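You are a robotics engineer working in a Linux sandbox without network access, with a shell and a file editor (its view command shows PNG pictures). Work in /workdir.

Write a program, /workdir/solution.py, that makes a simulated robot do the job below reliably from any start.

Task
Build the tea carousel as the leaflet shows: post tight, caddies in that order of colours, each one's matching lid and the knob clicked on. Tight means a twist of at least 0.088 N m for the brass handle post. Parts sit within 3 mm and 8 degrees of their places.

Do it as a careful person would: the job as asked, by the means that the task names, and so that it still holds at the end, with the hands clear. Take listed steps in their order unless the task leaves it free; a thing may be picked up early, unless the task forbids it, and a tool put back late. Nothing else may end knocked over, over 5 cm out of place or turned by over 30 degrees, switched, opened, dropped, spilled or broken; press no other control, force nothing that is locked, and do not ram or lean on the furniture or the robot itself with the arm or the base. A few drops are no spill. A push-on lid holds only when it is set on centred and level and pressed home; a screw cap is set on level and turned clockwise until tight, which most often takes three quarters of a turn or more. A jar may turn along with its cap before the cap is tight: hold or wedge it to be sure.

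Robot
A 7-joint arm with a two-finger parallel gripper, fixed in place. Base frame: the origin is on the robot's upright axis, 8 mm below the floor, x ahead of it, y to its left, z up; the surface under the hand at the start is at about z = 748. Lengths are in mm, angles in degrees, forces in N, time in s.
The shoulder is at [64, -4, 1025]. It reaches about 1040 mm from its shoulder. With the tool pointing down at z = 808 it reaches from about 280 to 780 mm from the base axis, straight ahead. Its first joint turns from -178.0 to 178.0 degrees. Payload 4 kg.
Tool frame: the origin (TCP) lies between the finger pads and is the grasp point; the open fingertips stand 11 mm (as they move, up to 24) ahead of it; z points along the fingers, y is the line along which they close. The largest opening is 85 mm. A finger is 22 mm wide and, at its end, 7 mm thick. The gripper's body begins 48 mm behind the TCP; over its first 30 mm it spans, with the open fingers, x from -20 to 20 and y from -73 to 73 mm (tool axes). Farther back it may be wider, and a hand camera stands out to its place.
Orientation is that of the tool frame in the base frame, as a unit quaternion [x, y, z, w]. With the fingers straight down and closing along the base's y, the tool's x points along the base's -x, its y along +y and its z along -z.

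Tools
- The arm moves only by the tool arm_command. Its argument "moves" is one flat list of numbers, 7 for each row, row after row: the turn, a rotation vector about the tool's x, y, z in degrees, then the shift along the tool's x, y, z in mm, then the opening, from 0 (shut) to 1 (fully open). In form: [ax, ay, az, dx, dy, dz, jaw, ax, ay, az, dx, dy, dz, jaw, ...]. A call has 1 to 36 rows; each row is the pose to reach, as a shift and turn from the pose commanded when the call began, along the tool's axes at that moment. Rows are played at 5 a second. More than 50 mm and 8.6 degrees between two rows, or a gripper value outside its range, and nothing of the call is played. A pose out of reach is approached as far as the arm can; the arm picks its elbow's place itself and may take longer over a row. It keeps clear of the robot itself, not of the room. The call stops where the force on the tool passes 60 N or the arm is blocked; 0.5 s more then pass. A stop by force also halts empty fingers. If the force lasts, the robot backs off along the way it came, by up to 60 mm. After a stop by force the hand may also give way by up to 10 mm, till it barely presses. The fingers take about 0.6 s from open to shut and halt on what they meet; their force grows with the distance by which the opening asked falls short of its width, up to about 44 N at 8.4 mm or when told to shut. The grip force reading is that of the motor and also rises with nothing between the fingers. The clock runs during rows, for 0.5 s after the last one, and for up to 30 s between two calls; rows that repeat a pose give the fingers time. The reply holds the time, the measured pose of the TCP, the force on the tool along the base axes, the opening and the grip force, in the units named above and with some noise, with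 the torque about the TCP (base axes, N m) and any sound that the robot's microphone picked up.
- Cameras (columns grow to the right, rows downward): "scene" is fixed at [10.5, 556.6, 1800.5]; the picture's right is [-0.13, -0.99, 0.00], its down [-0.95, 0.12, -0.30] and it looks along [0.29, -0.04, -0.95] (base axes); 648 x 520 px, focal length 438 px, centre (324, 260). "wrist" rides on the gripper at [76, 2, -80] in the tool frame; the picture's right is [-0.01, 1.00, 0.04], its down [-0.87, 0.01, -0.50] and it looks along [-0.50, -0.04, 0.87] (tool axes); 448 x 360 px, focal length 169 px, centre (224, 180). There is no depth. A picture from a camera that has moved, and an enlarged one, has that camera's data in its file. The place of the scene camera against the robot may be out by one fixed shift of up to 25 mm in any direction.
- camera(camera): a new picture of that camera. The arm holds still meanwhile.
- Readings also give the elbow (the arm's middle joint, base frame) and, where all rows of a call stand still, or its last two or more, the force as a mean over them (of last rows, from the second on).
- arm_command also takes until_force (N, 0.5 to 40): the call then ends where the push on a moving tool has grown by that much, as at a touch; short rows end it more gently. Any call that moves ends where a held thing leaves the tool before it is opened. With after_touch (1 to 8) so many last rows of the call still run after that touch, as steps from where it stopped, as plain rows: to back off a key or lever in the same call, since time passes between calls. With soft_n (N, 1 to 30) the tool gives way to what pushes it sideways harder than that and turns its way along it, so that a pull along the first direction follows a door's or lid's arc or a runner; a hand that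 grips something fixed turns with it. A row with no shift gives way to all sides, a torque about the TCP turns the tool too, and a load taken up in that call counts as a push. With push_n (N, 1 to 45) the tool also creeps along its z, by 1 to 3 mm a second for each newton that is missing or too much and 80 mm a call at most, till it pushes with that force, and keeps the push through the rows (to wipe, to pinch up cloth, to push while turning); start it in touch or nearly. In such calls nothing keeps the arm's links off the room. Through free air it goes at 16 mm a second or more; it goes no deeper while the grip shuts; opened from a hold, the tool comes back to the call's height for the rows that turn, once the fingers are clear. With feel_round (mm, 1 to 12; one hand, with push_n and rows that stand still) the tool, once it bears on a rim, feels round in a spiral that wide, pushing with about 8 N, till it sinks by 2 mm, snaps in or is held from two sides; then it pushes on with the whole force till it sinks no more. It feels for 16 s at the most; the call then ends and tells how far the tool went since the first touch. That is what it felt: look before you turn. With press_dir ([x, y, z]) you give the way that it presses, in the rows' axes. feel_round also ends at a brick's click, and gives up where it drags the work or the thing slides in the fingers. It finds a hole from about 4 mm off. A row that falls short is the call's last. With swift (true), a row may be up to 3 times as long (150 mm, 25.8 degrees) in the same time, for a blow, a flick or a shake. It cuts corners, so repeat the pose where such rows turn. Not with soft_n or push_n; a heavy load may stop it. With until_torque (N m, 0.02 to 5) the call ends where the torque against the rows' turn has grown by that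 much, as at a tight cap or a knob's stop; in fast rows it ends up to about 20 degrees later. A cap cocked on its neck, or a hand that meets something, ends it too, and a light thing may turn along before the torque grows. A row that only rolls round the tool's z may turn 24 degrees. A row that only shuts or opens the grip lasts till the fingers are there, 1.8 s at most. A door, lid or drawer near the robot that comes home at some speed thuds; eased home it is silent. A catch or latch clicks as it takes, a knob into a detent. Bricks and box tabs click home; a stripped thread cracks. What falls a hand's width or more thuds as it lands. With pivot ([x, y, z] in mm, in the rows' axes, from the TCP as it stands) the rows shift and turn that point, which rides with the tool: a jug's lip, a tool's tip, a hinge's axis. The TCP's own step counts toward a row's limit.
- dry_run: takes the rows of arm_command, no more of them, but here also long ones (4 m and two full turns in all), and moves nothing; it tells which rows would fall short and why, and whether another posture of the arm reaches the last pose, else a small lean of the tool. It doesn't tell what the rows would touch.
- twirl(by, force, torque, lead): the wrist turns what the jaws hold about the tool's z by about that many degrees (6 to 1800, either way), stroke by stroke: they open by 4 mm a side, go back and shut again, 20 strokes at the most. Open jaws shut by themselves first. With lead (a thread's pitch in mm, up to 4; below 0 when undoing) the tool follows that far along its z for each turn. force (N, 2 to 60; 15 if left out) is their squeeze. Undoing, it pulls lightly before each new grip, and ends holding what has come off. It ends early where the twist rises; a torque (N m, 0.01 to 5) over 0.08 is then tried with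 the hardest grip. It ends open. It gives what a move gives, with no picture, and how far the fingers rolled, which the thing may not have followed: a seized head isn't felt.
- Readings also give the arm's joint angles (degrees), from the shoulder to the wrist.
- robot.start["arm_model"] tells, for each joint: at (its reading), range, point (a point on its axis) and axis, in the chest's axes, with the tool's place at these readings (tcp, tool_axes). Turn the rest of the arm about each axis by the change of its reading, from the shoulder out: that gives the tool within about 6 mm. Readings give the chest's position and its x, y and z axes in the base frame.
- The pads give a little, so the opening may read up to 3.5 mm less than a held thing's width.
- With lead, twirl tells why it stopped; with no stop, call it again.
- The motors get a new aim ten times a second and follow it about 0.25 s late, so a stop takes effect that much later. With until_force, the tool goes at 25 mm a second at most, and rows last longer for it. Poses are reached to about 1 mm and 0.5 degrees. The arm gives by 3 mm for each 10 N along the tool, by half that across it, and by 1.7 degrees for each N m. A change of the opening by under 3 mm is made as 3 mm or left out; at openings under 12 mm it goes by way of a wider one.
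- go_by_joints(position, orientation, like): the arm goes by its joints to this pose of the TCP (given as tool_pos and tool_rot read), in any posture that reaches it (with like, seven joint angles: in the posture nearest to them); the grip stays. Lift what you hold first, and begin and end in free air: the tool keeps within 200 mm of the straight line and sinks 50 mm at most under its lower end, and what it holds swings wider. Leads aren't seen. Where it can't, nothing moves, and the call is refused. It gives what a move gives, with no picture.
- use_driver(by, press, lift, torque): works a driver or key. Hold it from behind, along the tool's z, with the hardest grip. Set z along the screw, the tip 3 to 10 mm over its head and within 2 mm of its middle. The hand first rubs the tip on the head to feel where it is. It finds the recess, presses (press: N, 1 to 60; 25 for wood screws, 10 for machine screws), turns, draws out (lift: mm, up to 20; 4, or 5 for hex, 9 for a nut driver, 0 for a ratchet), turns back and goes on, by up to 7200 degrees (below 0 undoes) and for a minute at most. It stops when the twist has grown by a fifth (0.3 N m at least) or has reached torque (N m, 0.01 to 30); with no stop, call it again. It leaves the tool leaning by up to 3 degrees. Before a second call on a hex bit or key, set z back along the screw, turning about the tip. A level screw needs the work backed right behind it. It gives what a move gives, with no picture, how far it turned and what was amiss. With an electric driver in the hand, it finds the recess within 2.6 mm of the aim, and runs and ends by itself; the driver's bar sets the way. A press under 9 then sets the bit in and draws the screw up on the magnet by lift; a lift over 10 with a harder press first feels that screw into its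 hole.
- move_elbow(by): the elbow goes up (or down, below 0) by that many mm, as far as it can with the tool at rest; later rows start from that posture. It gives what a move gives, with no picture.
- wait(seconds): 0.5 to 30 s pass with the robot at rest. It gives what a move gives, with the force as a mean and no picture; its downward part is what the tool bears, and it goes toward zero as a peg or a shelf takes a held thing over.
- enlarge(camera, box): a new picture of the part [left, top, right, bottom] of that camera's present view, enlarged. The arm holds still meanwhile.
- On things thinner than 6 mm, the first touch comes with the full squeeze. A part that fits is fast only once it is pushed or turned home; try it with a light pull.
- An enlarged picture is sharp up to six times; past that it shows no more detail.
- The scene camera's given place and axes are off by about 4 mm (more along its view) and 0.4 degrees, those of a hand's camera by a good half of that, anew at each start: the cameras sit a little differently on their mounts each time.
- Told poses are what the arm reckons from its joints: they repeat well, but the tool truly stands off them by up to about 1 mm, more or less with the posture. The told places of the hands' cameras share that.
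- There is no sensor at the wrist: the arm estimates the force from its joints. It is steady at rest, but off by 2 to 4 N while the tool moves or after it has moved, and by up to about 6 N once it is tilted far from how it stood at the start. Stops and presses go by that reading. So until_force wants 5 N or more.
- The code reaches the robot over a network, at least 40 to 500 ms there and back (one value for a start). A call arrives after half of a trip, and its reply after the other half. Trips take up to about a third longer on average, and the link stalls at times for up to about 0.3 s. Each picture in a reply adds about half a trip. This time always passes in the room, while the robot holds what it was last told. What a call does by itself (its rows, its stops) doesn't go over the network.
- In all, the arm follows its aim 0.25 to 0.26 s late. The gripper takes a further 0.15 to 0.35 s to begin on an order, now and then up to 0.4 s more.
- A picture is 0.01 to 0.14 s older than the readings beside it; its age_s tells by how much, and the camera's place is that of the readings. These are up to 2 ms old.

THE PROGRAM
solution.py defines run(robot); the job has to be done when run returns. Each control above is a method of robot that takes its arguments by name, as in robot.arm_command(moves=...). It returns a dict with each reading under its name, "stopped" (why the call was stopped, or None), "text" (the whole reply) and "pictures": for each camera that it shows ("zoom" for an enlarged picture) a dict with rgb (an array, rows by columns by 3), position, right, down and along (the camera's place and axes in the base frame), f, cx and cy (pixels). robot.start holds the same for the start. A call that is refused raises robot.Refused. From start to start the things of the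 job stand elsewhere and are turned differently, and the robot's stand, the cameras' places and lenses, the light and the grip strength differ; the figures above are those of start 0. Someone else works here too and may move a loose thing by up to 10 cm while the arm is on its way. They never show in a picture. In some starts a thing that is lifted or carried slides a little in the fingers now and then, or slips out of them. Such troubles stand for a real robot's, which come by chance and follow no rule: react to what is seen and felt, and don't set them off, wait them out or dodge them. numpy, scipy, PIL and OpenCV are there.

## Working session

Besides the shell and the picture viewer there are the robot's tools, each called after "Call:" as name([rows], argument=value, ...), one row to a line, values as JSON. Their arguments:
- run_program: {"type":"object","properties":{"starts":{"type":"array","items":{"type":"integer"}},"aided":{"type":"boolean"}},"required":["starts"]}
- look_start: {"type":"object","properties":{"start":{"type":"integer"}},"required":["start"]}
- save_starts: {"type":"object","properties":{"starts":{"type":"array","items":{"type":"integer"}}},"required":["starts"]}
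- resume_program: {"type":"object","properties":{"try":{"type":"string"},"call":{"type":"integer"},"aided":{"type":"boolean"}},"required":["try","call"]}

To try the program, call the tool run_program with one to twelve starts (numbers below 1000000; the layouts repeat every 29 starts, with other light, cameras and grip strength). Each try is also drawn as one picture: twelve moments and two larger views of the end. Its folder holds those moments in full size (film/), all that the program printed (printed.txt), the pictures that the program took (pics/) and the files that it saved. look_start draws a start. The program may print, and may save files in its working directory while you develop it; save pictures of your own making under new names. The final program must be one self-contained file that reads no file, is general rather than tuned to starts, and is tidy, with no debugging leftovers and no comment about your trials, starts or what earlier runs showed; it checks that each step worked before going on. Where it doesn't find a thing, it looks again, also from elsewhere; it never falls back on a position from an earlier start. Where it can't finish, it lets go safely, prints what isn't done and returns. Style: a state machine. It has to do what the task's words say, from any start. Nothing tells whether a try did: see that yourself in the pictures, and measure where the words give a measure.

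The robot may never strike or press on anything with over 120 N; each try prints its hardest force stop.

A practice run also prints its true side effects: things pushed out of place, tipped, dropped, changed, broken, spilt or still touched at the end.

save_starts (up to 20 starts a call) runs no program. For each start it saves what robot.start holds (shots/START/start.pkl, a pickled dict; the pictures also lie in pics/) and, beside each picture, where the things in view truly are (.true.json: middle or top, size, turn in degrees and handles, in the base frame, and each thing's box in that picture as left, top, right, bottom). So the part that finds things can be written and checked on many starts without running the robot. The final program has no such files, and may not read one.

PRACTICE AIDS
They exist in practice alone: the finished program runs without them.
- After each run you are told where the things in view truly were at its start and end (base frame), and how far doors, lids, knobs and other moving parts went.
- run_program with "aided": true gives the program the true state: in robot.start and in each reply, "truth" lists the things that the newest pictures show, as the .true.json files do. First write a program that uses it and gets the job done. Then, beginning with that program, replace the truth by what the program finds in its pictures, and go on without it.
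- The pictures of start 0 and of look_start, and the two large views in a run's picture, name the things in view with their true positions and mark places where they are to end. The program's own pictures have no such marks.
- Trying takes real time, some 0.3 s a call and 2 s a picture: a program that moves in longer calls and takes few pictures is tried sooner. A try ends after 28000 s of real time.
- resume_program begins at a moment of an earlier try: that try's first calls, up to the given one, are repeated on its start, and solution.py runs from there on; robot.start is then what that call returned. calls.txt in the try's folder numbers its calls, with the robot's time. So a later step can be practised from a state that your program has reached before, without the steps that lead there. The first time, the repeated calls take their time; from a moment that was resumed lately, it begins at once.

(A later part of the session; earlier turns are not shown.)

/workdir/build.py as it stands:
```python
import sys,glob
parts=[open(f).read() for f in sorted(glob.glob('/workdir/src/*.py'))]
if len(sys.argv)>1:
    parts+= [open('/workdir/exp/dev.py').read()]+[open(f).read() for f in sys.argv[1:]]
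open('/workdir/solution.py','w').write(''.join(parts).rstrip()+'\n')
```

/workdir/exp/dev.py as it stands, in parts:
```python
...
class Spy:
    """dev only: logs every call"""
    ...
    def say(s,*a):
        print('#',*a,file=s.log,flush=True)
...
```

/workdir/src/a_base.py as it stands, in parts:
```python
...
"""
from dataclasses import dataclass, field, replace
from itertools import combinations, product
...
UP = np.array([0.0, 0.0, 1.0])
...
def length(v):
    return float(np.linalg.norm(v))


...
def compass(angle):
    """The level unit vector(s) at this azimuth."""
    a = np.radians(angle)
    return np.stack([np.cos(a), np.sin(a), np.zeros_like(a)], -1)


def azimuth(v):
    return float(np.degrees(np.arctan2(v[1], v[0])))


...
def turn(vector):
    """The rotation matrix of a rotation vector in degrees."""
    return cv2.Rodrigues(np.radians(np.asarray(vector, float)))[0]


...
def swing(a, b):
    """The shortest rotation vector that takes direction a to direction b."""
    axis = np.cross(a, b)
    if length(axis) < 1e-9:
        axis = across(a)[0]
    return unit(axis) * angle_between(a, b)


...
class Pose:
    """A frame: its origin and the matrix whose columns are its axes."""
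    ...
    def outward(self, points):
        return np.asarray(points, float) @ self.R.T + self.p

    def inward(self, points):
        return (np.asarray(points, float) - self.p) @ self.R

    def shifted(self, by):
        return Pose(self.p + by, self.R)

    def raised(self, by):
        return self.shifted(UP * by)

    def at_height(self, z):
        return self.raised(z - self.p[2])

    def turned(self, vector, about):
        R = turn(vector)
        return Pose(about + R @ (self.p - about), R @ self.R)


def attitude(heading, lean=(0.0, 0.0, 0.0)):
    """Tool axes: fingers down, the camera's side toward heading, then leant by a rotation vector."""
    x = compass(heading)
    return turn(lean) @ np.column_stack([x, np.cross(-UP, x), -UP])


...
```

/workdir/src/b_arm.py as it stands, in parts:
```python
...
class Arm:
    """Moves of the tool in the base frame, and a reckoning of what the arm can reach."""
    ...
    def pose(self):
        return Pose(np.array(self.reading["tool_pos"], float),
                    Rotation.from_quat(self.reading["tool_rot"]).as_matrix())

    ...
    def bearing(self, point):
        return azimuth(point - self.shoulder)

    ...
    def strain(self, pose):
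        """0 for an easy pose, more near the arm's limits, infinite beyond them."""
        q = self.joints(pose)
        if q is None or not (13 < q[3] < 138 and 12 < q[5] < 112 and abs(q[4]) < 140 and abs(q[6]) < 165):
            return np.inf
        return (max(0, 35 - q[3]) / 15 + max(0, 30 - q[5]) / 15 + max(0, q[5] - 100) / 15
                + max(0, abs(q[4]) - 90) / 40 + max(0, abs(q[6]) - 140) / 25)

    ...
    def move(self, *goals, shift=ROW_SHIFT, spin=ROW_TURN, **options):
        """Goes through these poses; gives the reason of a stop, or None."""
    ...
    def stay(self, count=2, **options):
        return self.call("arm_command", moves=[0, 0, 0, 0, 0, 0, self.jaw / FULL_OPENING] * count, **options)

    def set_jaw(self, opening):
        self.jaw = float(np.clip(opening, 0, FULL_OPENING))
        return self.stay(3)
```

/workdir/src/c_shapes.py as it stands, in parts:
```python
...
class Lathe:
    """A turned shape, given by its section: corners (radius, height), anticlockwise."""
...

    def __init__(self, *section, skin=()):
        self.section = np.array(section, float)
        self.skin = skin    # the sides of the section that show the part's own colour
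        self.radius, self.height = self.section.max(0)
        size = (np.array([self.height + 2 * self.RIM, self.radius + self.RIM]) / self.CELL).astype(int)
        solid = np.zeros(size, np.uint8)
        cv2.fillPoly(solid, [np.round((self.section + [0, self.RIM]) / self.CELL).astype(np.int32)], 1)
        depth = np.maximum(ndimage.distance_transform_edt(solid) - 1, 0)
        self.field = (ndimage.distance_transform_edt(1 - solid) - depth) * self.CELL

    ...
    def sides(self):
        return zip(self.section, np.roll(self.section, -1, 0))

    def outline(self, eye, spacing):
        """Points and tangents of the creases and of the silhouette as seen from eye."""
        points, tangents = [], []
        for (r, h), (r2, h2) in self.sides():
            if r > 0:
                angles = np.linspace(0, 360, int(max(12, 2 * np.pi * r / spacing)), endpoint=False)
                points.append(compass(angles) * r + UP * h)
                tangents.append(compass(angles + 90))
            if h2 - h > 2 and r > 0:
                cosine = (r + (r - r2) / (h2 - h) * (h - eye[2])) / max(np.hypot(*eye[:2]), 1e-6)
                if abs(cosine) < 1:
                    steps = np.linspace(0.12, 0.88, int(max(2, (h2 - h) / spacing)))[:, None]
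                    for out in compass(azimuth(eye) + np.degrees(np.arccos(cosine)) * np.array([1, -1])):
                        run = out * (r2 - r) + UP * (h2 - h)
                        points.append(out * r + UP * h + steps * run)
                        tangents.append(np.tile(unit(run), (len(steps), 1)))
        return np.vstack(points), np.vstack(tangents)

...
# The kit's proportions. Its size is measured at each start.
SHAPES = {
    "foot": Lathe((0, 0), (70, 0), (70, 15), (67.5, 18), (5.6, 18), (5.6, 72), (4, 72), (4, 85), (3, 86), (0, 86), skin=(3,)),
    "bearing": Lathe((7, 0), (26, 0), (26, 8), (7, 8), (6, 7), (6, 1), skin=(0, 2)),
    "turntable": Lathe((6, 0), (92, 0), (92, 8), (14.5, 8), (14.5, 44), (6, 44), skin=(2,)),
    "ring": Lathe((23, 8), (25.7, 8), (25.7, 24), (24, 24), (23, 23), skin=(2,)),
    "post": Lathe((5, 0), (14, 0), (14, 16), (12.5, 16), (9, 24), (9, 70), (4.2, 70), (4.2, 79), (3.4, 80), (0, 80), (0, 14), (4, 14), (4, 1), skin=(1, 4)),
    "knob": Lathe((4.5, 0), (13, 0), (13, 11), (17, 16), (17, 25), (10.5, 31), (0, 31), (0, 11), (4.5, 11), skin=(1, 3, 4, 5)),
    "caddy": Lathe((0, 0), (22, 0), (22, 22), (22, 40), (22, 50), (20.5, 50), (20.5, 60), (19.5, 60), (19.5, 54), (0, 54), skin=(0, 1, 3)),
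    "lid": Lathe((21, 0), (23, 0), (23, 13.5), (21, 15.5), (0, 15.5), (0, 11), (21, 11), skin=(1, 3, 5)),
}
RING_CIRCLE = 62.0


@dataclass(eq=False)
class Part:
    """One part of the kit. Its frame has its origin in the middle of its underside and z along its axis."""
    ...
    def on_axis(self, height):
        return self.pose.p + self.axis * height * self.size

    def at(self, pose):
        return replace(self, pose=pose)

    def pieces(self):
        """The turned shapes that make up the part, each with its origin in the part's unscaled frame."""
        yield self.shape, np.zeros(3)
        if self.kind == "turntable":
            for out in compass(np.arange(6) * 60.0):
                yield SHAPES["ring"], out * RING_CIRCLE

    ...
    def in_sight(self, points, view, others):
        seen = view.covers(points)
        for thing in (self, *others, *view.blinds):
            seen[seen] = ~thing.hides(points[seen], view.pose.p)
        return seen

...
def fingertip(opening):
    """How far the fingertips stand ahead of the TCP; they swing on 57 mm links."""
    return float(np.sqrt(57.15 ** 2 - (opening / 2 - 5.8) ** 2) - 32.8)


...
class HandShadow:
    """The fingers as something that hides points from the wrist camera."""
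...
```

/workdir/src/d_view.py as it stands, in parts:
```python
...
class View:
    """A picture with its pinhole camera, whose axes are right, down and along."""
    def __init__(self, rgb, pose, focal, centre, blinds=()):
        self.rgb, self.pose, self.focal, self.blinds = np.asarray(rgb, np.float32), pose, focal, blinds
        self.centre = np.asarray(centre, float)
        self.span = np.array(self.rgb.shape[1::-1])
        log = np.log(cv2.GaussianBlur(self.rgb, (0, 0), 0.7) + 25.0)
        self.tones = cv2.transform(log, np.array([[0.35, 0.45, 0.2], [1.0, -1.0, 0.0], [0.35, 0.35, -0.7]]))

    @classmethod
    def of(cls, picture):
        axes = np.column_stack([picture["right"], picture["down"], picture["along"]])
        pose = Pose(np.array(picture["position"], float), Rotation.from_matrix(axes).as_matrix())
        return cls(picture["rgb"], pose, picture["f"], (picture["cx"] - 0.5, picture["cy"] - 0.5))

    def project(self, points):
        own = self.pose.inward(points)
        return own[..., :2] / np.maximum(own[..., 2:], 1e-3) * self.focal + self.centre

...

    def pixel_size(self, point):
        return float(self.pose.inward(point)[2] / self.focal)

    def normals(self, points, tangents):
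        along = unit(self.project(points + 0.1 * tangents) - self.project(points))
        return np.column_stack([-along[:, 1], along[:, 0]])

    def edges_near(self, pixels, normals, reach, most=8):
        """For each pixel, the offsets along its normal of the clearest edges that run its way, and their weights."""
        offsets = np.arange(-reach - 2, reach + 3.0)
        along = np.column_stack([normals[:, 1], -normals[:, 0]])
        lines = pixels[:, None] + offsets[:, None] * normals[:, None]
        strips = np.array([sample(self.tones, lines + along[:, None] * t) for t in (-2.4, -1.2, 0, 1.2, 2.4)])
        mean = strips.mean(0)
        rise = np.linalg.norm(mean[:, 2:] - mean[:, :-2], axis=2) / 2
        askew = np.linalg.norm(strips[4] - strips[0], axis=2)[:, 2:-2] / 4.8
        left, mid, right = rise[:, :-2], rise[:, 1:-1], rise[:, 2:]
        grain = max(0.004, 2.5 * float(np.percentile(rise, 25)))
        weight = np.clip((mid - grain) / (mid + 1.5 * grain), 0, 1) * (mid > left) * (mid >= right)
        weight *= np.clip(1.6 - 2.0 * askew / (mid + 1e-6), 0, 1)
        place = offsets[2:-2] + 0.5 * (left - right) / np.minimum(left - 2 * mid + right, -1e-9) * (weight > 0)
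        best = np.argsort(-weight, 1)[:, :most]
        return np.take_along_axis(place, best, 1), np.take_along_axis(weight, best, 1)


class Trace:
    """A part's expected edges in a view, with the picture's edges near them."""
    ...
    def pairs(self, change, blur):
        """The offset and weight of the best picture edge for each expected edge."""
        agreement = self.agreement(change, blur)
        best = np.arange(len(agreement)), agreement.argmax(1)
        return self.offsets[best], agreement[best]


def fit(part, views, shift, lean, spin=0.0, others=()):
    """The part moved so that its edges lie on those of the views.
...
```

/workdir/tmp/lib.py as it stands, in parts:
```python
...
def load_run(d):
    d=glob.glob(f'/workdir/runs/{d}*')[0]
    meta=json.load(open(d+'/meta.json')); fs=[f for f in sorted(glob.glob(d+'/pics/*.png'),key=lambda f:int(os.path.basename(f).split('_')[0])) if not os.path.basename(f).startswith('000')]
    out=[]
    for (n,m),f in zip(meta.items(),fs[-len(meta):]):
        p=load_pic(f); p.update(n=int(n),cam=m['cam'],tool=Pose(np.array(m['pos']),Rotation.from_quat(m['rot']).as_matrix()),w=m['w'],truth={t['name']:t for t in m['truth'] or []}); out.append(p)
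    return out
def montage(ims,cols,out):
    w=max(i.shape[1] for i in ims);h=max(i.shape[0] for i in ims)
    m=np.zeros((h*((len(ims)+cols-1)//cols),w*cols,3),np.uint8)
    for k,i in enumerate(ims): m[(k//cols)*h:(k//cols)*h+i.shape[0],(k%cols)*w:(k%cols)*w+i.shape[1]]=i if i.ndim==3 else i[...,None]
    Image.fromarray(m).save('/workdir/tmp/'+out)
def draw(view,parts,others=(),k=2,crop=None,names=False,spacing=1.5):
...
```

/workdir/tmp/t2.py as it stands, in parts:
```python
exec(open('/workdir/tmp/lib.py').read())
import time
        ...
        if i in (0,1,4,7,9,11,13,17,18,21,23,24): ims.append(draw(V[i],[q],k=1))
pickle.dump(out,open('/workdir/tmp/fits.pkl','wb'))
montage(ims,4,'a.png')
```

View /workdir/tmp/a.png

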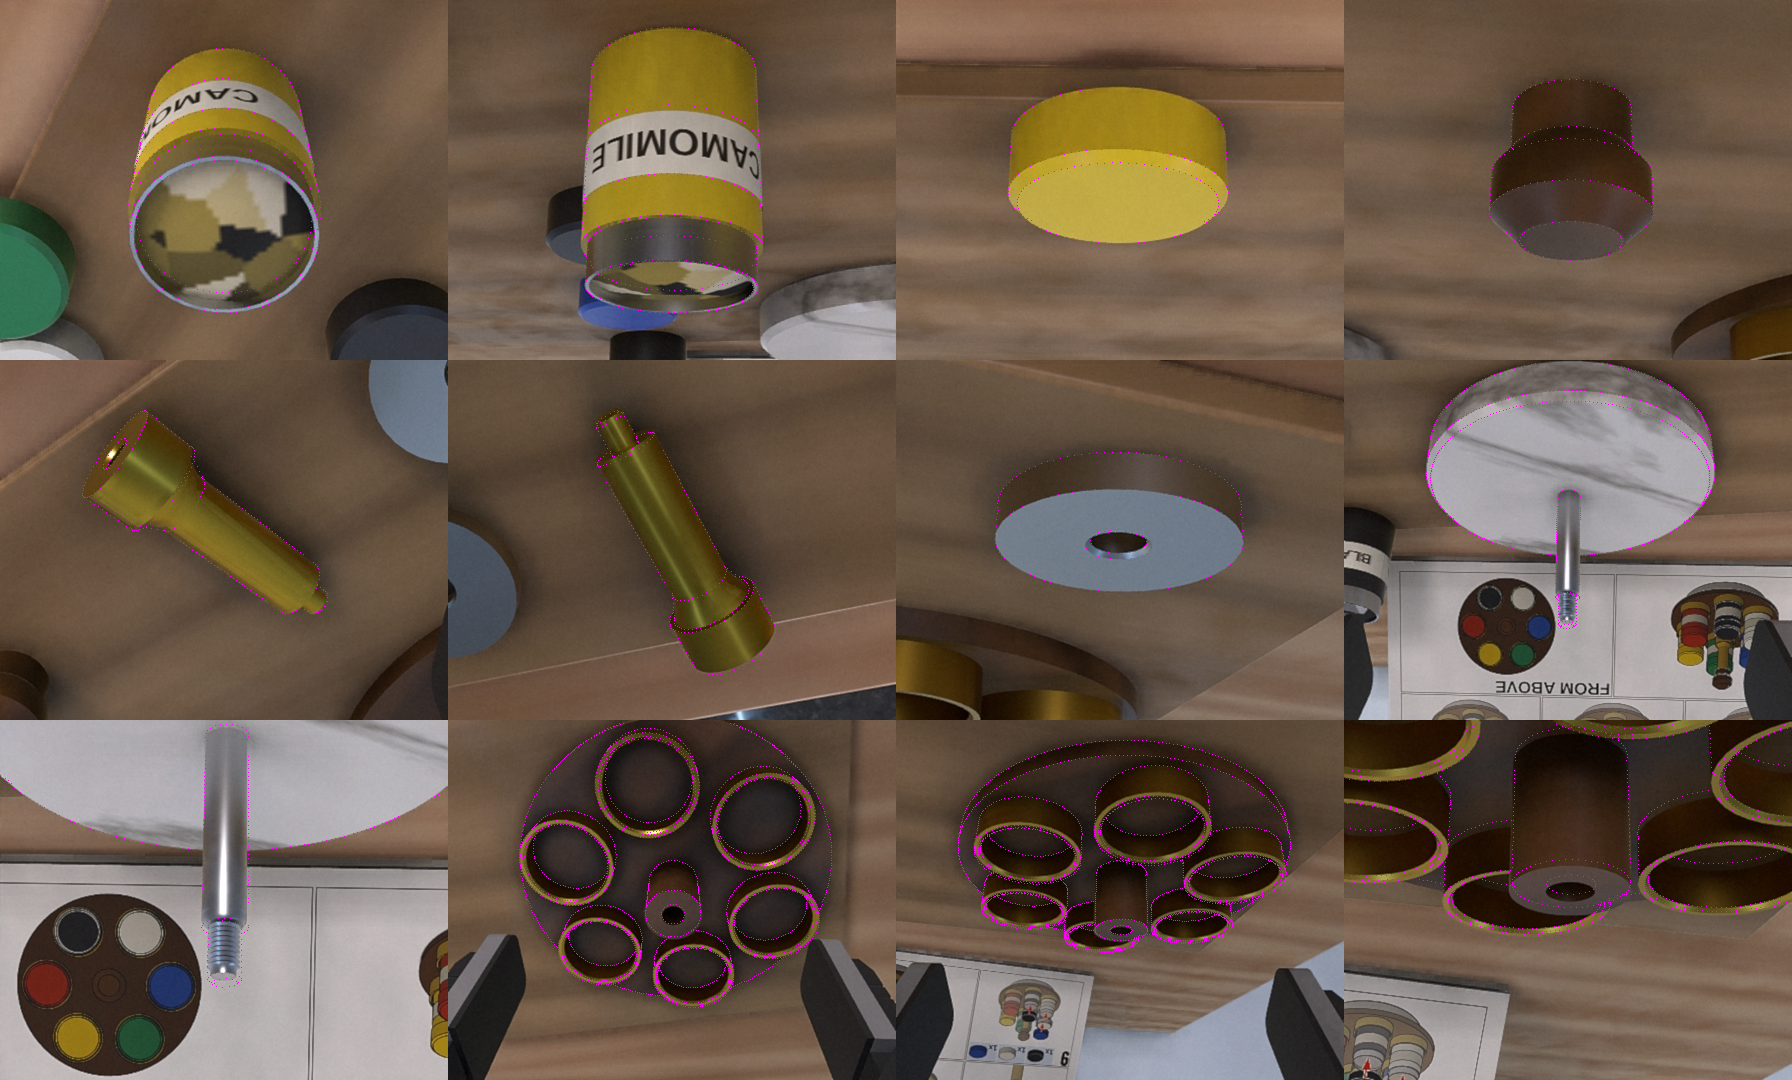

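```bash
cd /workdir; cat > tmp/t3.py <<'E'
exec(open('/workdir/tmp/lib.py').read())
np.set_printoptions(suppress=True,linewidth=200)
P=load_run('004'); s=.942
F=pickle.load(open('/workdir/tmp/fits.pkl','rb'))
V0=[View.of(p) for p in P]
import copy
kinds=list(dict.fromkeys(f[0] for f in F))
parts={k:Part(k,Pose(*[f for f in F if f[0]==k][0][2:]),s) for k in kinds}
per={f[1]:Part(f[0],Pose(f[2],f[3]),s) for f in F}
def refine_vertices(kind,poses,views,rng):
    global RING_CIRCLE
    part=poses[0]
    for name in ([kind] if kind!='turntable' else ['turntable','ring']):
        sh=SHAPES[name]; sec=sh.section.copy()
        for j,(r,h) in enumerate(sh.section):
            if r==0: continue
            g=np.arange(-rng,rng+.01,.05); G=np.stack(np.meshgrid(g,g),-1).reshape(-1,2); sc=np.zeros(len(G)); n=0
            for q,v in zip(poses,views):
                for shape,o in q.pieces():
                    if shape is not sh: continue
                    a=np.arange(0,360,5.); out=compass(a)
                    pts=q.pose.outward((o+out*r+UP*h)*q.size); ok=q.in_sight(pts,v,())
                    if ok.sum()<3: continue
                    pts=pts[ok]; u=v.project(pts); nn=v.normals(pts,compass(a+90)[ok]@q.pose.R.T)
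                    off,w=v.edges_near(u,nn,int(rng*1.5/v.pixel_size(q.middle))+3,4)
                    J=np.column_stack([((v.project(pts+.01*q.size*d@q.pose.R.T)-u)*nn).sum(1)/.01 for d in (out[ok],UP)])
                    sc+=(w*np.exp(-(off-(G@J.T)[...,None])**2/2/.6**2)).max(2).sum(1); n+=ok.sum()
            if n>20:
                sc/=n; b=np.argmax(sc-.03*(G**2).sum(1)); 
                print('  ',name,j,(r,h) and np.round((r,h),2),'->',(np.array([r,h])+G[b]).round(2),round(sc[b],2),n) if VERB else 0
                if sc[b]>.2: sec[j]+=G[b]
        SHAPES[name]=Lathe(*sec,skin=sh.skin)
def corrected(i,c):
    v=copy.copy(V0[i]); v.pose=Pose(v.pose.p+P[i]['tool'].R@c[:3],v.pose.R@turn(c[3:6])); v.focal=v.focal*(1+c[6]/100); return v
def bundle(use,freef=False):
    obs=[]
    for i,q in per.items():
        if q.kind in use:
            t=Trace(q,VV[i],(),1,q.middle); o,w=t.pairs(np.zeros(6),.15)
            obs.append((i,use.index(q.kind),q.pose.inward(t.points)/q.size,t.pixels+t.normals*o[:,None],t.normals,np.sqrt(w)*t.pixel,q.pose.R))
    def place(x,k):
        y=x[7+7*k:14+7*k]; q=parts[use[k]]; return replace(q,pose=q.pose.turned(y[3:6],q.pose.p).shifted(y[:3]),size=s*(1+y[6]/100))
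    def res(x):
        out=[x*.01,x[6:7]*(0 if freef else 100)]
        for i,k,loc,u,n,w,R in obs:
            q=place(x,k); R2=turn(swing(R[:,2],q.axis))@R if q.kind!='turntable' else q.pose.R
            out.append(((corrected(i,x).project(q.pose.p+loc*q.size@R2.T)-u)*n).sum(1)*w)
        return np.concatenate(out)
    r=least_squares(res,np.zeros(7+7*len(use))); print('cam',r.x[:7].round(2),'rms',np.sqrt((r.fun**2).mean()).round(3))
    return r.x[:7],{k:place(r.x,j) for j,k in enumerate(use)}
VV=V0
SHAPES['foot']=Lathe((0, 0), (70, 0), (70, 16), (68, 18), (5.3, 18), (5.3, 73), (3.5, 73.5), (4, 85), (3, 86), (0, 86), skin=(3,))
SHAPES['caddy']=Lathe((0, 0), (22, 0), (22, 24), (22, 40), (22, 50), (20.5, 50), (20.5, 60), (19.5, 60), (19.5, 54), (0, 54), skin=(0, 1, 3))
SHAPES['turntable']=Lathe((6, 0), (92, 0), (92, 8), (14.5, 8), (14.5, 44), (6, 44), skin=(2,))
c,pp=bundle(['lid','bearing','knob'])
for k,q in pp.items(): print(k,q.pose.p.round(2),round(q.size,4),round(q.tilt,2))
VV=[corrected(i,c) for i in range(len(P))]
for rc in (60,61,61.5,62,63):
    RING_CIRCLE=rc; q=parts['turntable']; q=fit(q.at(q.pose.at_height(756.7)),VV[21:27],1.5,.1,1); print(rc,q.quality,q.pose.p)
RING_CIRCLE=float(sys.argv[1])
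for k in kinds:
    ii=[f[1] for f in F if f[0]==k]; q=parts[k]; q=q.at(q.pose.raised(756.7-q.lowest))
    for it,rng in enumerate((1.5,.8,.4)):
        q=fit(q,[VV[i] for i in ii],1,.3,.5 if k=='turntable' else 0)
        for i in ii: per[i]=fit(q,[VV[i]],.25,.05,.1 if k=='turntable' else 0)
        VERB=it==2
        refine_vertices(k,[per[i] for i in ii],[VV[i] for i in ii],rng)
    parts[k]=q; print(k,q.pose.p.round(2),round(q.quality,2),[(per[i].pose.p-q.pose.p).round(1).tolist() for i in ii])
for ff in (False,True):
    c,pp=bundle(kinds,ff)
    for k,q in pp.items(): print(k,q.pose.p.round(2),round(q.size,4),round(q.tilt,2))
E
python3 tmp/t3.py 62
```

```text
cam [ 1.67 -4.3  -5.57  0.07  1.16 -1.31 -0.  ] rms 0.074
lid [174.17 431.8  756.3 ] 0.9523 0.4
bearing [ 18.79 631.63 756.1 ] 0.9535 0.57
knob [144.86 519.47 756.42] 0.9493 0.25
60 0.12579681308049853 [151.73813289 722.21878024 755.9402366 ]
61 0.13335309913086568 [151.63323227 722.22112114 755.26046439]
61.5 0.14036447041439434 [150.98150268 722.52709021 755.01876936]
62 0.148589764834307 [151.26635094 722.51062734 753.9319668 ]
63 0.13596390434837144 [151.53177138 722.52148569 754.43326713]
   caddy 1 [22.05  0.5 ] -> [22.1   0.55] 0.39 104
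   caddy 2 [22.45 23.7 ] -> [22.5 23.8] 0.6 106
   caddy 3 [22.2  40.15] -> [22.25 40.25] 0.65 107
   caddy 4 [22.1  50.25] -> [22.15 50.35] 0.3 119
   caddy 5 [22.1 50.3] -> [22.15 50.4 ] 0.3 119
   caddy 6 [20.7 60.4] -> [20.7 60.4] 0.37 216
   caddy 7 [20.7 60.4] -> [20.7 60.4] 0.37 216
   caddy 8 [19.5 54. ] -> [19.35 54.  ] 0.04 142
caddy [257.23 383.52 756.33] 0.35 [[-0.0, 0.1, 0.2], [0.1, 0.1, -0.1], [0.1, -0.1, 0.1]]
   lid 1 [23.15 -0.05] -> [23.2  0. ] 0.54 105
   lid 2 [23.15 13.65] -> [23.2  13.65] 0.65 198
   lid 3 [21.05 15.6 ] -> [21.15 15.65] 0.49 216
lid [174.22 431.88 756.29] 0.48 [[-0.2, -0.0, 0.3], [0.1, -0.1, 0.0], [0.2, 0.1, 0.4]]
   knob 1 [13.05  0.  ] -> [13.1  0.1] 0.44 97
   knob 2 [13.55 11.4 ] -> [13.55 11.45] 0.31 32
   knob 3 [17.1  16.15] -> [17.1 16.1] 0.31 112
   knob 4 [17.15 25.3 ] -> [17.15 25.3 ] 0.6 194
   knob 5 [11.15 31.35] -> [11.1  31.35] 0.41 216
knob [144.81 519.47 756.32] 0.42 [[0.1, -0.1, 0.0], [0.1, 0.1, -0.1], [-0.0, 0.1, 0.0]]
   post 0 [ 5.3 -0.1] -> [ 5.35 -0.05] 0.35 144
   post 1 [14.05  0.  ] -> [14.05  0.  ] 0.58 184
   post 2 [14.   15.15] -> [14.   15.15] 0.46 122
   post 3 [14.   15.15] -> [14.   15.15] 0.46 122
   post 4 [ 9. 24.] -> [ 8.95 24.25] 0.08 80
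   post 5 [ 9. 70.] -> [ 9.3 70.4] 0.14 142
   post 6 [ 4.6  69.95] -> [ 5.   69.95] 0.25 46
   post 7 [ 4.6  79.95] -> [ 4.2  79.95] 0.24 118
   post 8 [ 4.4 80. ] -> [ 4.2  79.95] 0.25 116
   post 11 [ 4.2  14.55] -> [ 4.3 14.7] 0.43 23
   post 12 [4.3 1.2] -> [4.3  1.15] 0.33 107
post [ 51.62 548.27 771.16] 0.3 [[0.0, -0.1, -0.0], [0.0, -0.0, 0.0], [-0.1, 0.1, -0.0]]
   bearing 0 [6.05 0.45] -> [6.1  0.55] 0.45 78
   bearing 1 [26.15  0.1 ] -> [26.2  0.1] 0.22 103
   bearing 2 [26.15  8.  ] -> [26.2  8. ] 0.63 216
   bearing 3 [6.95 8.1 ] -> [7.  8.1] 0.59 216
   bearing 4 [6.95 8.1 ] -> [7.  8.1] 0.59 216
   bearing 5 [5.95 0.7 ] -> [6.1  0.55] 0.43 85
bearing [ 18.68 631.52 756.25] 0.5 [[-0.2, 0.1, 0.4], [0.0, -0.0, -0.0], [0.0, 0.0, 0.1]]
   foot 1 [70.25  0.3 ] -> [70.35  0.4 ] 0.32 73
   foot 2 [70.3 15.5] -> [70.3 15.5] 0.39 236
   foot 3 [68.4 17.9] -> [68.45 17.9 ] 0.32 288
   foot 4 [ 5.3 18. ] -> [ 5.45 18.4 ] 0.14 269
   foot 5 [ 5.3 73. ] -> [ 5.  73.4] 0.13 334
   foot 6 [ 3.5 73.5] -> [ 3.9 73.1] 0.1 272
   foot 7 [ 4. 85.] -> [ 3.6 85. ] 0.1 432
   foot 8 [ 2.95 85.85] -> [ 3.   85.85] 0.18 432
foot [366.27 582.2  757.44] 0.29 [[-0.0, 0.3, 0.1], [0.0, 0.1, 0.0], [0.1, -0.2, -0.1], [0.0, -0.1, -0.1], [-0.1, 0.1, 0.1], [-0.0, 0.0, 0.0]]
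   turntable 1 [92.  0.] -> [92.2  0.4] 0.16 54
   turntable 2 [92.  8.] -> [92.25  8.2 ] 0.11 159
   turntable 3 [14.5  8. ] -> [14.1  7.9] 0.16 216
   turntable 4 [15.45 44.75] -> [15.55 44.8 ] 0.24 432
   turntable 5 [ 5.4  44.55] -> [ 5.4 44.6] 0.29 432
   ring 0 [23.  8.] -> [23.15  7.9 ] 0.07 826
   ring 1 [25.7  8. ] -> [25.4  7.9] 0.1 752
   ring 2 [25.9  24.25] -> [25.9 24.3] 0.21 1799
   ring 3 [24. 24.] -> [23.85 24.25] 0.12 1806
   ring 4 [23. 23.] -> [22.75 22.65] 0.15 1799
turntable [150.28 722.05 755.49] 0.17 [[0.0, 0.1, -0.0], [-0.0, -0.0, 0.0], [0.2, -0.1, -0.1], [0.1, -0.0, 0.0], [-0.1, -0.0, 0.0], [0.0, 0.0, -0.0]]
cam [ 1.48 -4.17 -5.21  0.12  1.12 -1.1  -0.  ] rms 0.095
caddy [257.23 383.53 756.16] 0.9409 0.34
lid [174.17 431.81 756.13] 0.9426 0.4
knob [144.78 519.48 756.19] 0.94 0.14
post [ 51.61 548.35 771.02] 0.9403 95.39
bearing [ 18.74 631.62 756.03] 0.9433 0.5
foot [366.28 582.25 757.17] 0.9412 0.5
turntable [150.28 722.01 755.34] 0.9405 0.46
cam [ 0.89 -4.13 -4.19  0.13  1.1  -1.09 -0.73] rms 0.095
caddy [257.24 383.54 756.12] 0.9415 0.34
lid [174.18 431.82 756.11] 0.9434 0.39
knob [144.79 519.49 756.16] 0.9408 0.14
post [ 51.61 548.35 771.02] 0.9409 95.39
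bearing [ 18.75 631.63 756.01] 0.9441 0.47
foot [366.28 582.25 757.1 ] 0.9432 0.52
turntable [150.29 722.02 755.28] 0.942 0.49
```

```bash
cd /workdir; python3 - <<'E'
import re
s=open('src/c_shapes.py').read()
a=s.index('SHAPES = {'); b=s.index('RING_CIRCLE = ')
s=s[:a]+'''SHAPES = {
    "foot": Lathe((0, 0), (70, 0), (70, 15.5), (68, 18), (5, 18), (5, 73), (3.6, 73.5), (4, 84.5), (3, 86), (0, 86),
                  skin=(3,), faint=(6, 7)),
    "bearing": Lathe((5.7, 0), (26, 0), (26, 8), (6.95, 8), (5.7, 6.8), skin=(0, 2)),
    "turntable": Lathe((5.4, 0), (92, 0), (92, 8), (15, 8), (15, 44), (5.7, 44), skin=(2,)),
    "ring": Lathe((22.8, 8), (25.8, 8), (25.8, 24), (23.8, 24), (22.8, 22.7), faint=(0, 1)),
    "post": Lathe((5.3, 0), (14, 0), (14, 15), (12.5, 15), (9, 23), (9, 70), (4.8, 70), (4.8, 79), (4, 80), (0, 80),
                  (0, 14.5), (4.3, 14.5), (4.3, 1.1), skin=(1, 4), faint=(4,)),
    "knob": Lathe((5, 0), (13, 0), (13, 10.5), (17, 16), (17, 25), (11, 31), (0, 31), (0, 11), (5, 11),
                  skin=(1, 3, 4, 5)),
    "caddy": Lathe((0, 0), (22, 0), (22.2, 23.7), (22.2, 40), (22, 50), (20.5, 50), (20.5, 60), (19.5, 60),
                   (19.5, 54), (0, 54), skin=(0, 1, 3), faint=(8,)),
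    "lid": Lathe((21, 0), (23, 0), (23, 13.5), (21, 15.5), (0, 15.5), (0, 11), (21, 11), skin=(1, 3, 5)),
}
'''+s[b:]
s=s.replace('''    def __init__(self, *section, skin=()):''','''    def __init__(self, *section, skin=(), faint=()):''').replace('''own colour
''','''own colour
        self.faint = faint  # the corners that make no clear edge in a picture
''',1).replace('''        for (r, h), (r2, h2) in self.sides():
            if r > 0:
''','''        for index, ((r, h), (r2, h2)) in enumerate(self.sides()):
            if r > 0 and index not in self.faint:
''')
open('src/c_shapes.py','w').write(s)
t=open('tmp/t3.py').read()
t=t.replace("out=[x*.01,","out=[x*.01,x[3:6]*8,").replace("skin=sh.skin)","skin=sh.skin,faint=sh.faint)").replace("(1.5,.8,.4)","(.5,.3,.2)")
t='\n'.join(l for l in t.split('\n') if not l.startswith("SHAPES["))
t=t.replace("""for rc in (60,61,61.5,62,63):
    RING_CIRCLE=rc; q=parts['turntable']; q=fit(q.at(q.pose.at_height(756.7)),VV[21:27],1.5,.1,1); print(rc,q.quality,q.pose.p)""","""s=np.mean([q.size for q in pp.values()])
for q in parts.values(): q.size=s
for rc in (59,60,60.5,61,61.5,62):
  for rh in (21,22,23,24):
    SHAPES['ring']=Lathe((22.8, 8), (25.5, 8), (25.5, rh), (23.8, rh), (22.8, rh-1.3), faint=(0, 1))
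    RING_CIRCLE=rc; q=parts['turntable']; q=fit(q.at(q.pose.at_height(756.7)),VV[21:27:2],1.5,.3,1); print(rc,rh,round(q.quality,3),q.pose.p.round(1))
sys.exit()""")
open('tmp/t3.py','w').write(t)
E
python3 tmp/t3.py 61
```

```text
cam [  5.17  -1.51 -11.63   0.07   0.3   -0.1   -0.  ] rms 0.129
lid [174.27 431.88 756.22] 0.9866 0.25
bearing [ 18.89 631.73 756.12] 0.9882 0.34
knob [144.92 519.57 756.03] 0.9835 0.04
59 21 0.145 [151.9 722.5 755.4]
59 22 0.146 [151.8 722.4 754.5]
59 23 0.141 [151.6 722.3 753.8]
59 24 0.136 [151.5 722.2 753. ]
60 21 0.137 [151.  722.4 755.2]
60 22 0.14 [151.  722.3 754.3]
60 23 0.138 [150.9 722.3 753.4]
60 24 0.124 [151.6 722.1 754.1]
60.5 21 0.137 [151.2 721.5 755.6]
60.5 22 0.141 [151.3 721.5 754.7]
60.5 23 0.139 [151.1 721.5 753.8]
60.5 24 0.129 [151.3 722.2 754. ]
61 21 0.146 [151.8 722.3 755.4]
61 22 0.147 [151.8 722.3 754.6]
61 23 0.147 [151.7 722.3 754.1]
61 24 0.141 [151.7 722.3 753.1]
61.5 21 0.157 [151.7 722.3 755.4]
61.5 22 0.157 [151.7 722.3 754.6]
61.5 23 0.157 [151.7 722.3 754.1]
61.5 24 0.151 [151.7 722.3 753.1]
62 21 0.156 [151.9 722.3 755.1]
62 22 0.157 [152.  722.3 754.3]
62 23 0.149 [151.9 722.3 753.8]
62 24 0.143 [152.  722.3 752.7]
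```

```bash
cd /workdir; python3 - <<'E'
t=open('tmp/t3.py').read()
t=t.replace("x[3:6]*8,","x[3:6]*2,[np.mean(x[13::7])*100],")
a=t.index('for rc in'); b=t.index('sys.exit()')
t=t[:a]+'''
q=parts['turntable']; q=fit(q.at(q.pose.at_height(756.7)),VV[21:27],1.5,.3,1)
x=np.array([62,23,25.8,23.8,22.8,1.3,15.3,44,5.5,92,8.])
def setx(x):
    global RING_CIRCLE
    RING_CIRCLE=x[0]
    SHAPES['ring']=Lathe((x[4], x[10]), (x[2], x[10]), (x[2], x[1]), (x[3], x[1]), (x[4], x[1]-x[5]), faint=(0, 1))
    SHAPES['turntable']=Lathe((x[8], 0), (x[9], 0), (x[9], x[10]), (x[6], x[10]), (x[6], x[7]), (x[8], x[7]), skin=(2,))
def sc(x):
    setx(x); return np.mean([Trace(q,v,(),1,q.middle).pairs(np.zeros(6),.25)[1].mean() for v in VV[21:27]])
for st in (.5,.3,.15):
    for j in range(len(x)):
        best=sc(x)
        for d in (st,-st):
            while True:
                y=x.copy(); y[j]+=d; v=sc(y)
                if v<=best: break
                x,best=y,v
    setx(x); q=fit(q,VV[21:27],.7,.3,.5); print(x,q.quality,q.pose.p,q.tilt)
montage([draw(VV[i],[fit(q,[VV[i]],.3,.1,.1)],spacing=3) for i in (21,22,23,24)],2,'a.png')
'''+t[b:]
open('tmp/t3.py','w').write(t)
E
time python3 tmp/t3.py 61
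```

```text
cam [ 0.7  -3.67 -3.87  0.13  0.98 -0.81 -0.  ] rms 0.096
lid [174.14 431.83 756.27] 0.9425 0.34
bearing [ 18.77 631.64 756.05] 0.944 0.43
knob [144.81 519.49 756.47] 0.9395 0.09
[62.5 24.  26.3 23.8 22.8  1.8 14.3 46.   6.  93.5  9. ] 0.22012780002775734 [151.39066497 722.51254373 753.54098093] 0.5378479043642029
[62.2 24.  26.  23.8 22.8  1.5 14.9 46.   6.  93.5  9.6] 0.2521736015814883 [151.36301162 722.57293574 753.53629409] 0.526368780840523
[62.05 24.   26.   23.65 22.65  1.5  15.05 46.    5.85 93.65 10.05] 0.2641382995603889 [151.36228924 722.50904403 753.57613168] 0.441462547187379
real	0m16.380s
user	0m21.341s
sys	0m0.827s
```

View /workdir/tmp/a.png

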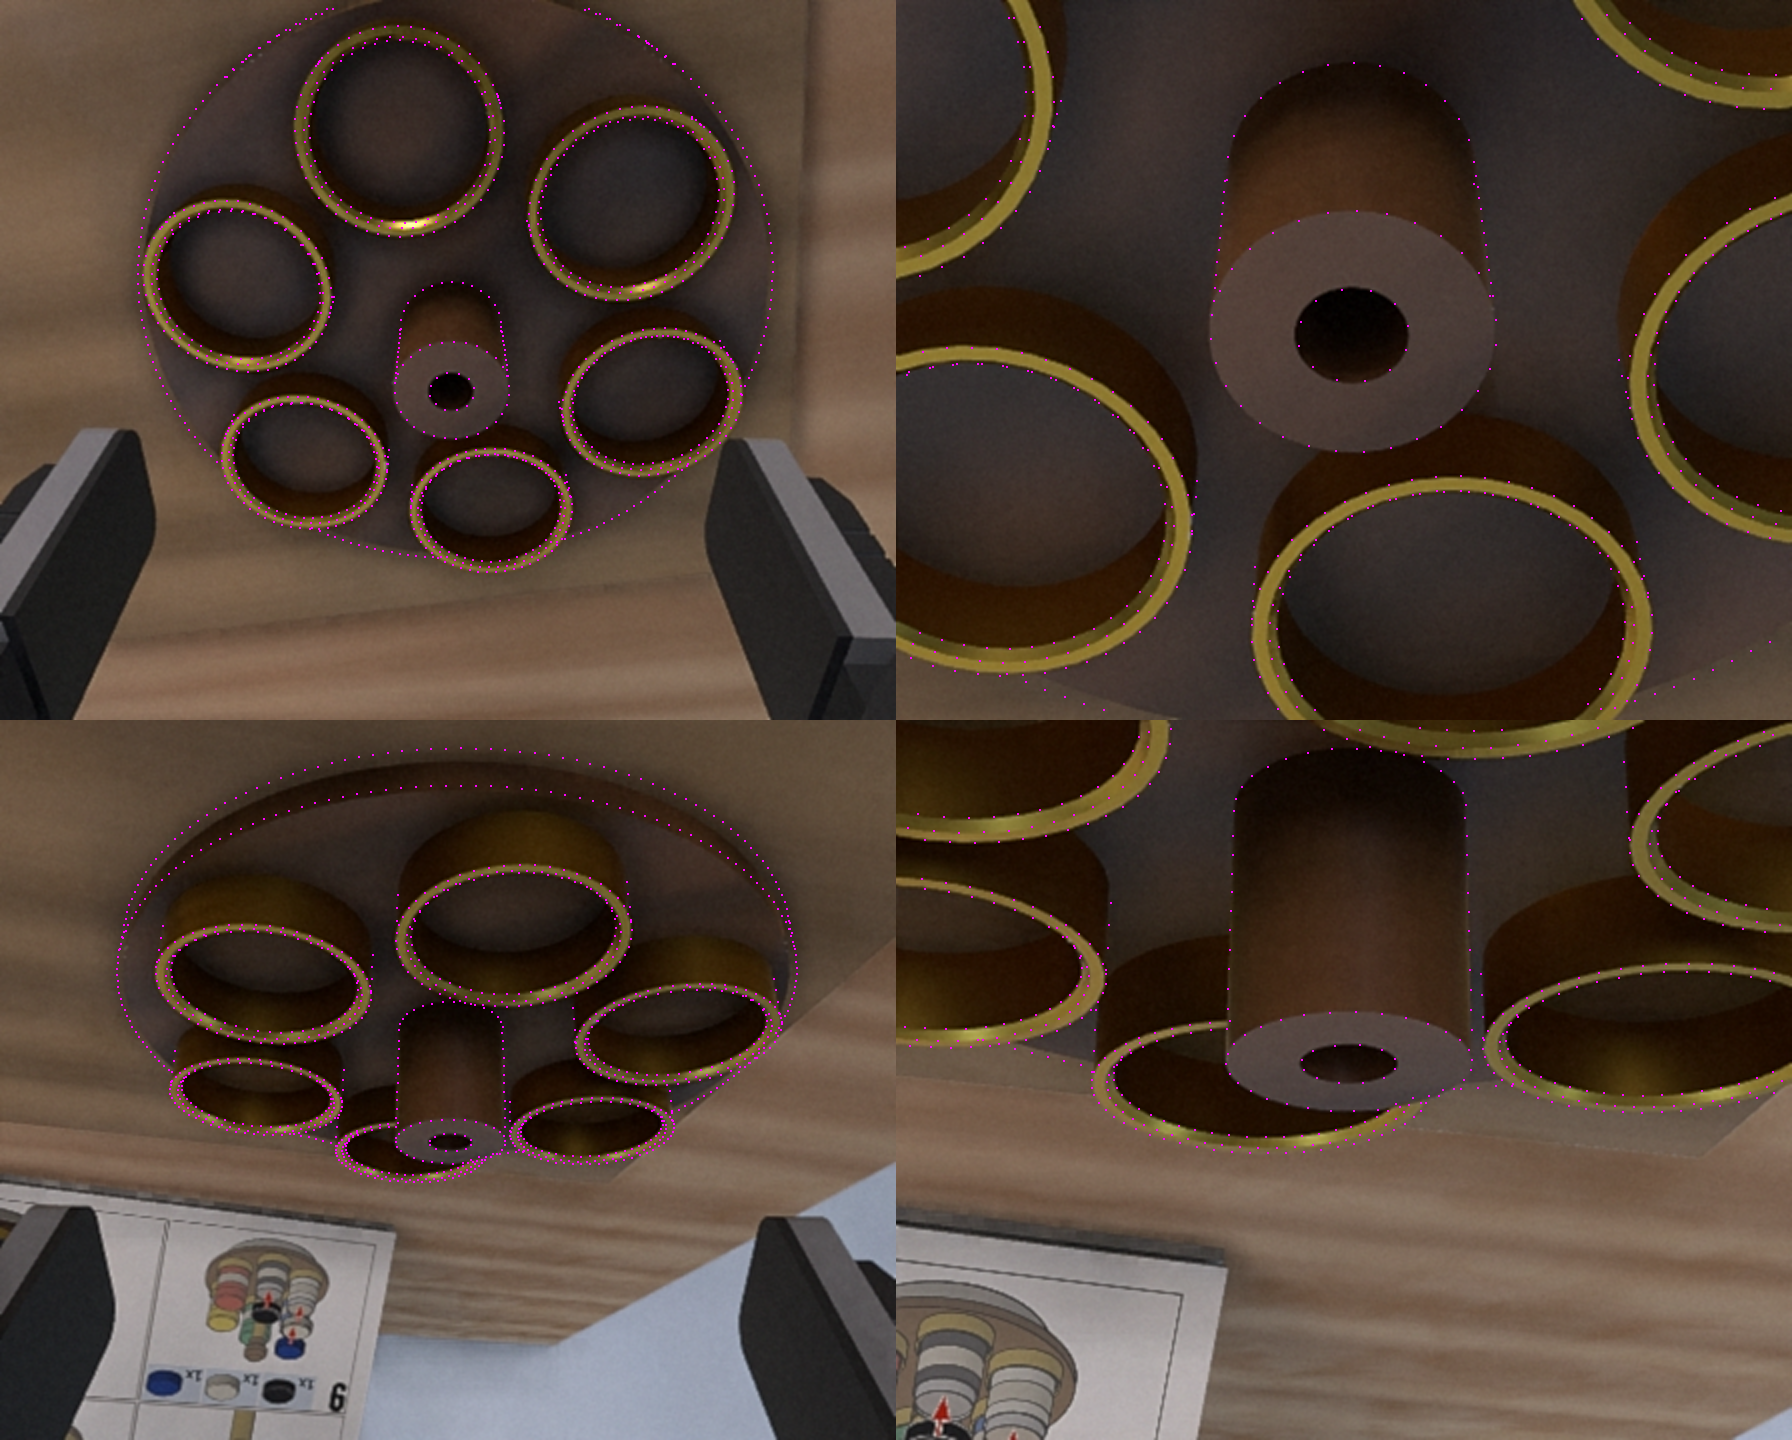

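```bash
cd /workdir; python3 - <<'E'
s=open('src/c_shapes.py').read()
s=s.replace('Lathe((22.8, 8), (25.8, 8), (25.8, 24), (23.8, 24), (22.8, 22.7), faint=(0, 1))','Lathe((22.6, 8), (25.7, 8), (25.7, 22), (23.8, 22), (22.6, 20.6), faint=(0, 1))')
open('src/c_shapes.py','w').write(s)
s=open('src/d_view.py').read()
s=s.replace('''[0.35, 0.35, -0.7]]))
''','''[0.35, 0.35, -0.7]]))
        smooth = cv2.blur(self.tones, (1, 5))[::4]
        rise = np.linalg.norm(smooth[:, 2:] - smooth[:, :-2], axis=2) / 2
        self.grain = max(0.003, 2.8 * float(np.percentile(rise[rise > 0] if rise.any() else rise, 25)))
''').replace('''        grain = max(0.004, 2.5 * float(np.percentile(rise, 25)))
        weight = np.clip((mid - grain) / (mid + 1.5 * grain), 0, 1)''','''        weight = np.clip((mid - self.grain) / (mid + self.grain), 0, 1)''')
open('src/d_view.py','w').write(s)
E
cat > src/e_eye.py <<'E'
class HandCamera:
    """Close pictures from the wrist camera, with its measured mounting error taken out."""

    def __init__(self, arm):
        self.arm = arm
        self.plain = View.of(arm.robot.camera(camera="wrist")["pictures"]["wrist"])
        self.told = Pose(arm.pose.inward(self.plain.pose.p), arm.pose.R.T @ self.plain.pose.R)
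        self.error = np.zeros(6)

    def place(self, tool, error=None):
        error = self.error if error is None else error
        return Pose(tool.outward(self.told.p + error[:3]), tool.R @ turn(error[3:]) @ self.told.R)

    def foresee(self, tool, opening):
        """What the camera would cover from this pose of the tool (a view with no new picture)."""
        view = copy(self.plain)
        view.pose, view.blinds = self.place(tool), (HandShadow(tool, opening, 1.5),)
        return view

    def picture(self, points=None, margin=0.0):
        """A picture enlarged round these points, or the whole picture."""
        whole = self.foresee(self.arm.pose, self.arm.width)
        if points is None:
            picture = self.arm.robot.camera(camera="wrist")["pictures"]["wrist"]
        else:
            around = np.reshape(points, (-1, 1, 3)) + margin * np.vstack([np.eye(3), -np.eye(3)]) @ whole.pose.R.T
            box = whole.box_round(around.reshape(-1, 3))
            picture = self.arm.robot.enlarge(camera="wrist", box=box)["pictures"]["zoom"]
        view = View.of(picture)
        view.pose, view.blinds = whole.pose, whole.blinds
        return view

    def calibrate(self, shots):
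        """Finds the mounting error and the kit's size from (tool pose, view, fitted part) of one level part at rest.

        Gives the part, and how far the views still disagree.
        """
        matches = []
        for tool, view, part in shots:
            trace = Trace(part, view, (), 1.0, part.middle)
            offsets, weights = trace.pairs(np.zeros(6), 0.2)
            level = (trace.points - part.pose.p) @ turn(swing(part.axis, UP)).T / part.size
            matches.append((tool, copy(view), level, trace.pixels + trace.normals * offsets[:, None], trace.normals,
                            np.sqrt(weights / max(weights.sum(), 1.0)) * trace.pixel))

        def misses(x):
            found = []
            for tool, view, level, pixels, normals, weights in matches:
                view.pose = self.place(tool, x[:6])
                points = x[6:9] + level @ turn([*x[10:], 0]).T * x[9]
                found.append(np.sum((view.project(points) - pixels) * normals, 1) * weights)
            return np.concatenate(found)

        def with_prior(x):
            return np.concatenate([misses(x) / 0.06, x[:3] / 3.0, x[3:6] / 0.6, [(x[9] - 1) / 0.1], x[10:] / 0.1])

        part = shots[-1][2]
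        x = least_squares(with_prior, [*self.error, *part.pose.p, part.size, 0, 0], x_scale="jac").x
        self.error = x[:6]
        return replace(part, pose=Pose(x[6:9], np.eye(3)), size=float(x[9])), length(misses(x)) / np.sqrt(len(shots))


E
python3 - <<'E'
s=open('/workdir/src/d_view.py').read()
s=s.replace('''    def pixel_size(self''','''    def box_round(self, points):
        """The box to enlarge so that it shows these points, six times at the most."""
        pixels = np.clip(self.project(points), 0, self.span)
        low, high = pixels.min(0), pixels.max(0)
        half = self.span / 2 * np.clip(np.max((high - low) / self.span), 1 / 6, 1)
        middle = np.clip((low + high) / 2, half, self.span - half)
        return [float(v) for v in (*(middle - half), *(middle + half))]

    def pixel_size(self''')
open('/workdir/src/d_view.py','w').write(s)
s=open('/workdir/src/a_base.py').read()
s=s.replace('from dataclasses','from copy import copy\nfrom dataclasses')
open('/workdir/src/a_base.py','w').write(s)
s=open('/workdir/src/c_shapes.py').read()
s=s.replace('''    def at(self, pose):''','''    def hull(self):
        """Points spread over the part's outside."""
        out = compass(np.arange(0.0, 360.0, 20.0))
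        return self.pose.outward(np.vstack([origin + out * r + UP * h for shape, origin in self.pieces()
                                            for r, h in shape.section if r > 0]) * self.size)

    def at(self, pose):''')
open('/workdir/src/c_shapes.py','w').write(s)
E
cat > exp/h.py <<'E'
class X:
    def __init__(s,robot):
        s.robot=Spy(robot); s.arm=Arm(s.robot); s.arm.jaw=s.arm.width; s.eye=HandCamera(s.arm); s.s=.942; s.say=s.robot.say
        s.eye.error=np.r_[0.7,-3.67,-3.87,s.eye.told.R@[0.13,0.98,-0.81]]
    def part(s,kind,xy,z=756.5): return Part(kind,Pose(np.array([*xy,z],float),np.eye(3)),s.s)
    def go(s,g,z=930):
        a=s.arm; a.move(a.pose.at_height(max(z,a.pose.p[2])),g.at_height(max(z,g.p[2])),g); a.move(g)
    def see(s,p,shift=2.5,lean=1,spin=0,others=(),m=8):
        q=fit(p,[s.eye.picture(p.hull(),m)],shift,lean,spin,others); s.say('see',q.name,q.pose.p.round(2),'tilt',round(q.tilt,2),'az',round(azimuth(q.pose.R[:,0]),1),'q',round(q.quality,2),'moved',(q.middle-p.middle).round(1)); return q
    def pick(s,p,R,h,d,depth,z=900,**k):
        a=s.arm; G=lambda p:Pose(p.on_axis(h)-R[:,2]*(fingertip(d*s.s)-depth),R)
        a.jaw=d*s.s+12; s.go(G(p).shifted(-R[:,2]*45),z); p=s.see(p,**k)
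        a.move(G(p).shifted(-R[:,2]*25)); a.move(G(p),until_force=10); a.move(G(p)); a.set_jaw(0)
        s.rel=Pose(a.pose.inward(p.pose.p),a.pose.R.T@p.pose.R); s.h=p
        a.move(a.pose.raised(30),shift=15); a.stay(); return s.inhand()
    def held(s): a=s.arm.pose; return s.h.at(Pose(a.outward(s.rel.p),a.R@s.rel.R))
    def inhand(s):
        p=s.see(s.held(),1.5,2); a=s.arm.pose; s.rel=Pose(a.inward(p.pose.p),a.R.T@p.pose.R); s.say('rel',s.rel.p.round(2),s.rel.R[:,2].round(3)); return p
    def tool(s,pt,R):
        R=turn(swing(R@s.rel.R[:,2],UP))@R; return Pose(pt-R@s.rel.p,R)
    def tr(s,*names):
        s.robot.camera(camera='scene')
        for n,t in s.robot.truth.items():
            if any(k in n for k in names): s.say('truth',t)
E
cat > exp/e3.py <<'E'
def run(robot):
    x=X(robot); a=x.arm; s=x.s
    foot=x.part('foot',(368,583)); b=a.bearing(foot.pose.p)
    p=x.part('bearing',(19,633)); x.pick(p,attitude(a.bearing(p.pose.p)+60),4,52,2.3)
    R=attitude(b+60); x.go(x.tool(foot.on_axis(86)+UP*30,R),900); h=x.inhand(); foot=x.see(foot,others=[h],lean=.3)
    a.move(x.tool(foot.on_axis(86)+UP*3,R)); a.move(x.tool(foot.on_axis(86)+UP*3,R)); x.inhand()
    a.move(x.tool(foot.on_axis(18)-UP*2,R),until_force=6); x.inhand(); a.set_jaw(60); a.move(a.pose.raised(80)); x.tr('bearing','foot')
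    foot=x.see(foot,lean=.3)
    p=x.part('turntable',(152,722)); p=p.at(p.pose.turned(UP*165,p.pose.p)); bb=a.bearing(p.pose.p)
    x.pick(p,attitude(bb,np.cross(compass(bb),UP)*15),32,30,10,spin=2)
    R=attitude(b,np.cross(compass(b),UP)*15); x.go(x.tool(foot.on_axis(86)+UP*10,R),900); x.inhand()
    a.move(x.tool(foot.on_axis(86)+UP*3,R)); a.move(x.tool(foot.on_axis(26)-UP*2,R),until_force=8); x.inhand(); a.set_jaw(42); a.move(a.pose.raised(60)); x.tr('turntable','foot')
    x.see(x.h.at(Pose(foot.on_axis(26),x.held().pose.R)),spin=5)
    p=x.part('post',(51.6,548.3),771); p=p.at(Pose(p.pose.p,turn(swing(UP,compass(57)*.996-UP*.093))))
    x.pick(p,attitude(57),35,18,7)
    g=x.tool(np.array([100,600,800]),a.pose.R); q=x.held(); g=a.pose.turned(UP*160,q.middle).shifted(np.array([100,90,0])); a.move(g); a.move(g.raised(-33),until_force=6); q=x.held(); a.set_jaw(35); a.move(a.pose.raised(50))
    az=azimuth(q.axis); x.pick(q,attitude(az+180,np.cross(compass(az+180),UP)*45),50,18,3,z=850)
    R=attitude(az+180,np.cross(compass(az+180),UP)*-50); R=turn(swing(R@x.rel.R[:,2],UP))@R; x.say(R.round(2))
    best=min(((a.strain(x.tool(np.array([150,660,757.]),turn(UP*k)@R)),k) for k in range(0,360,10))); R=turn(UP*best[1])@R; x.say(best)
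    x.go(x.tool(np.array([150,660,770.]),R),880); x.inhand(); a.move(x.tool(np.array([150,660,763.]),R)); a.move(x.tool(np.array([150,660,752.]),R),until_force=6,shift=2); q=x.inhand(); a.set_jaw(45)
    a.move(a.pose.shifted(-a.pose.R[:,2]*50)); x.see(q); x.tr('post')
E
python3 build.py exp/h.py exp/e3.py
```

```text
(no output)
```

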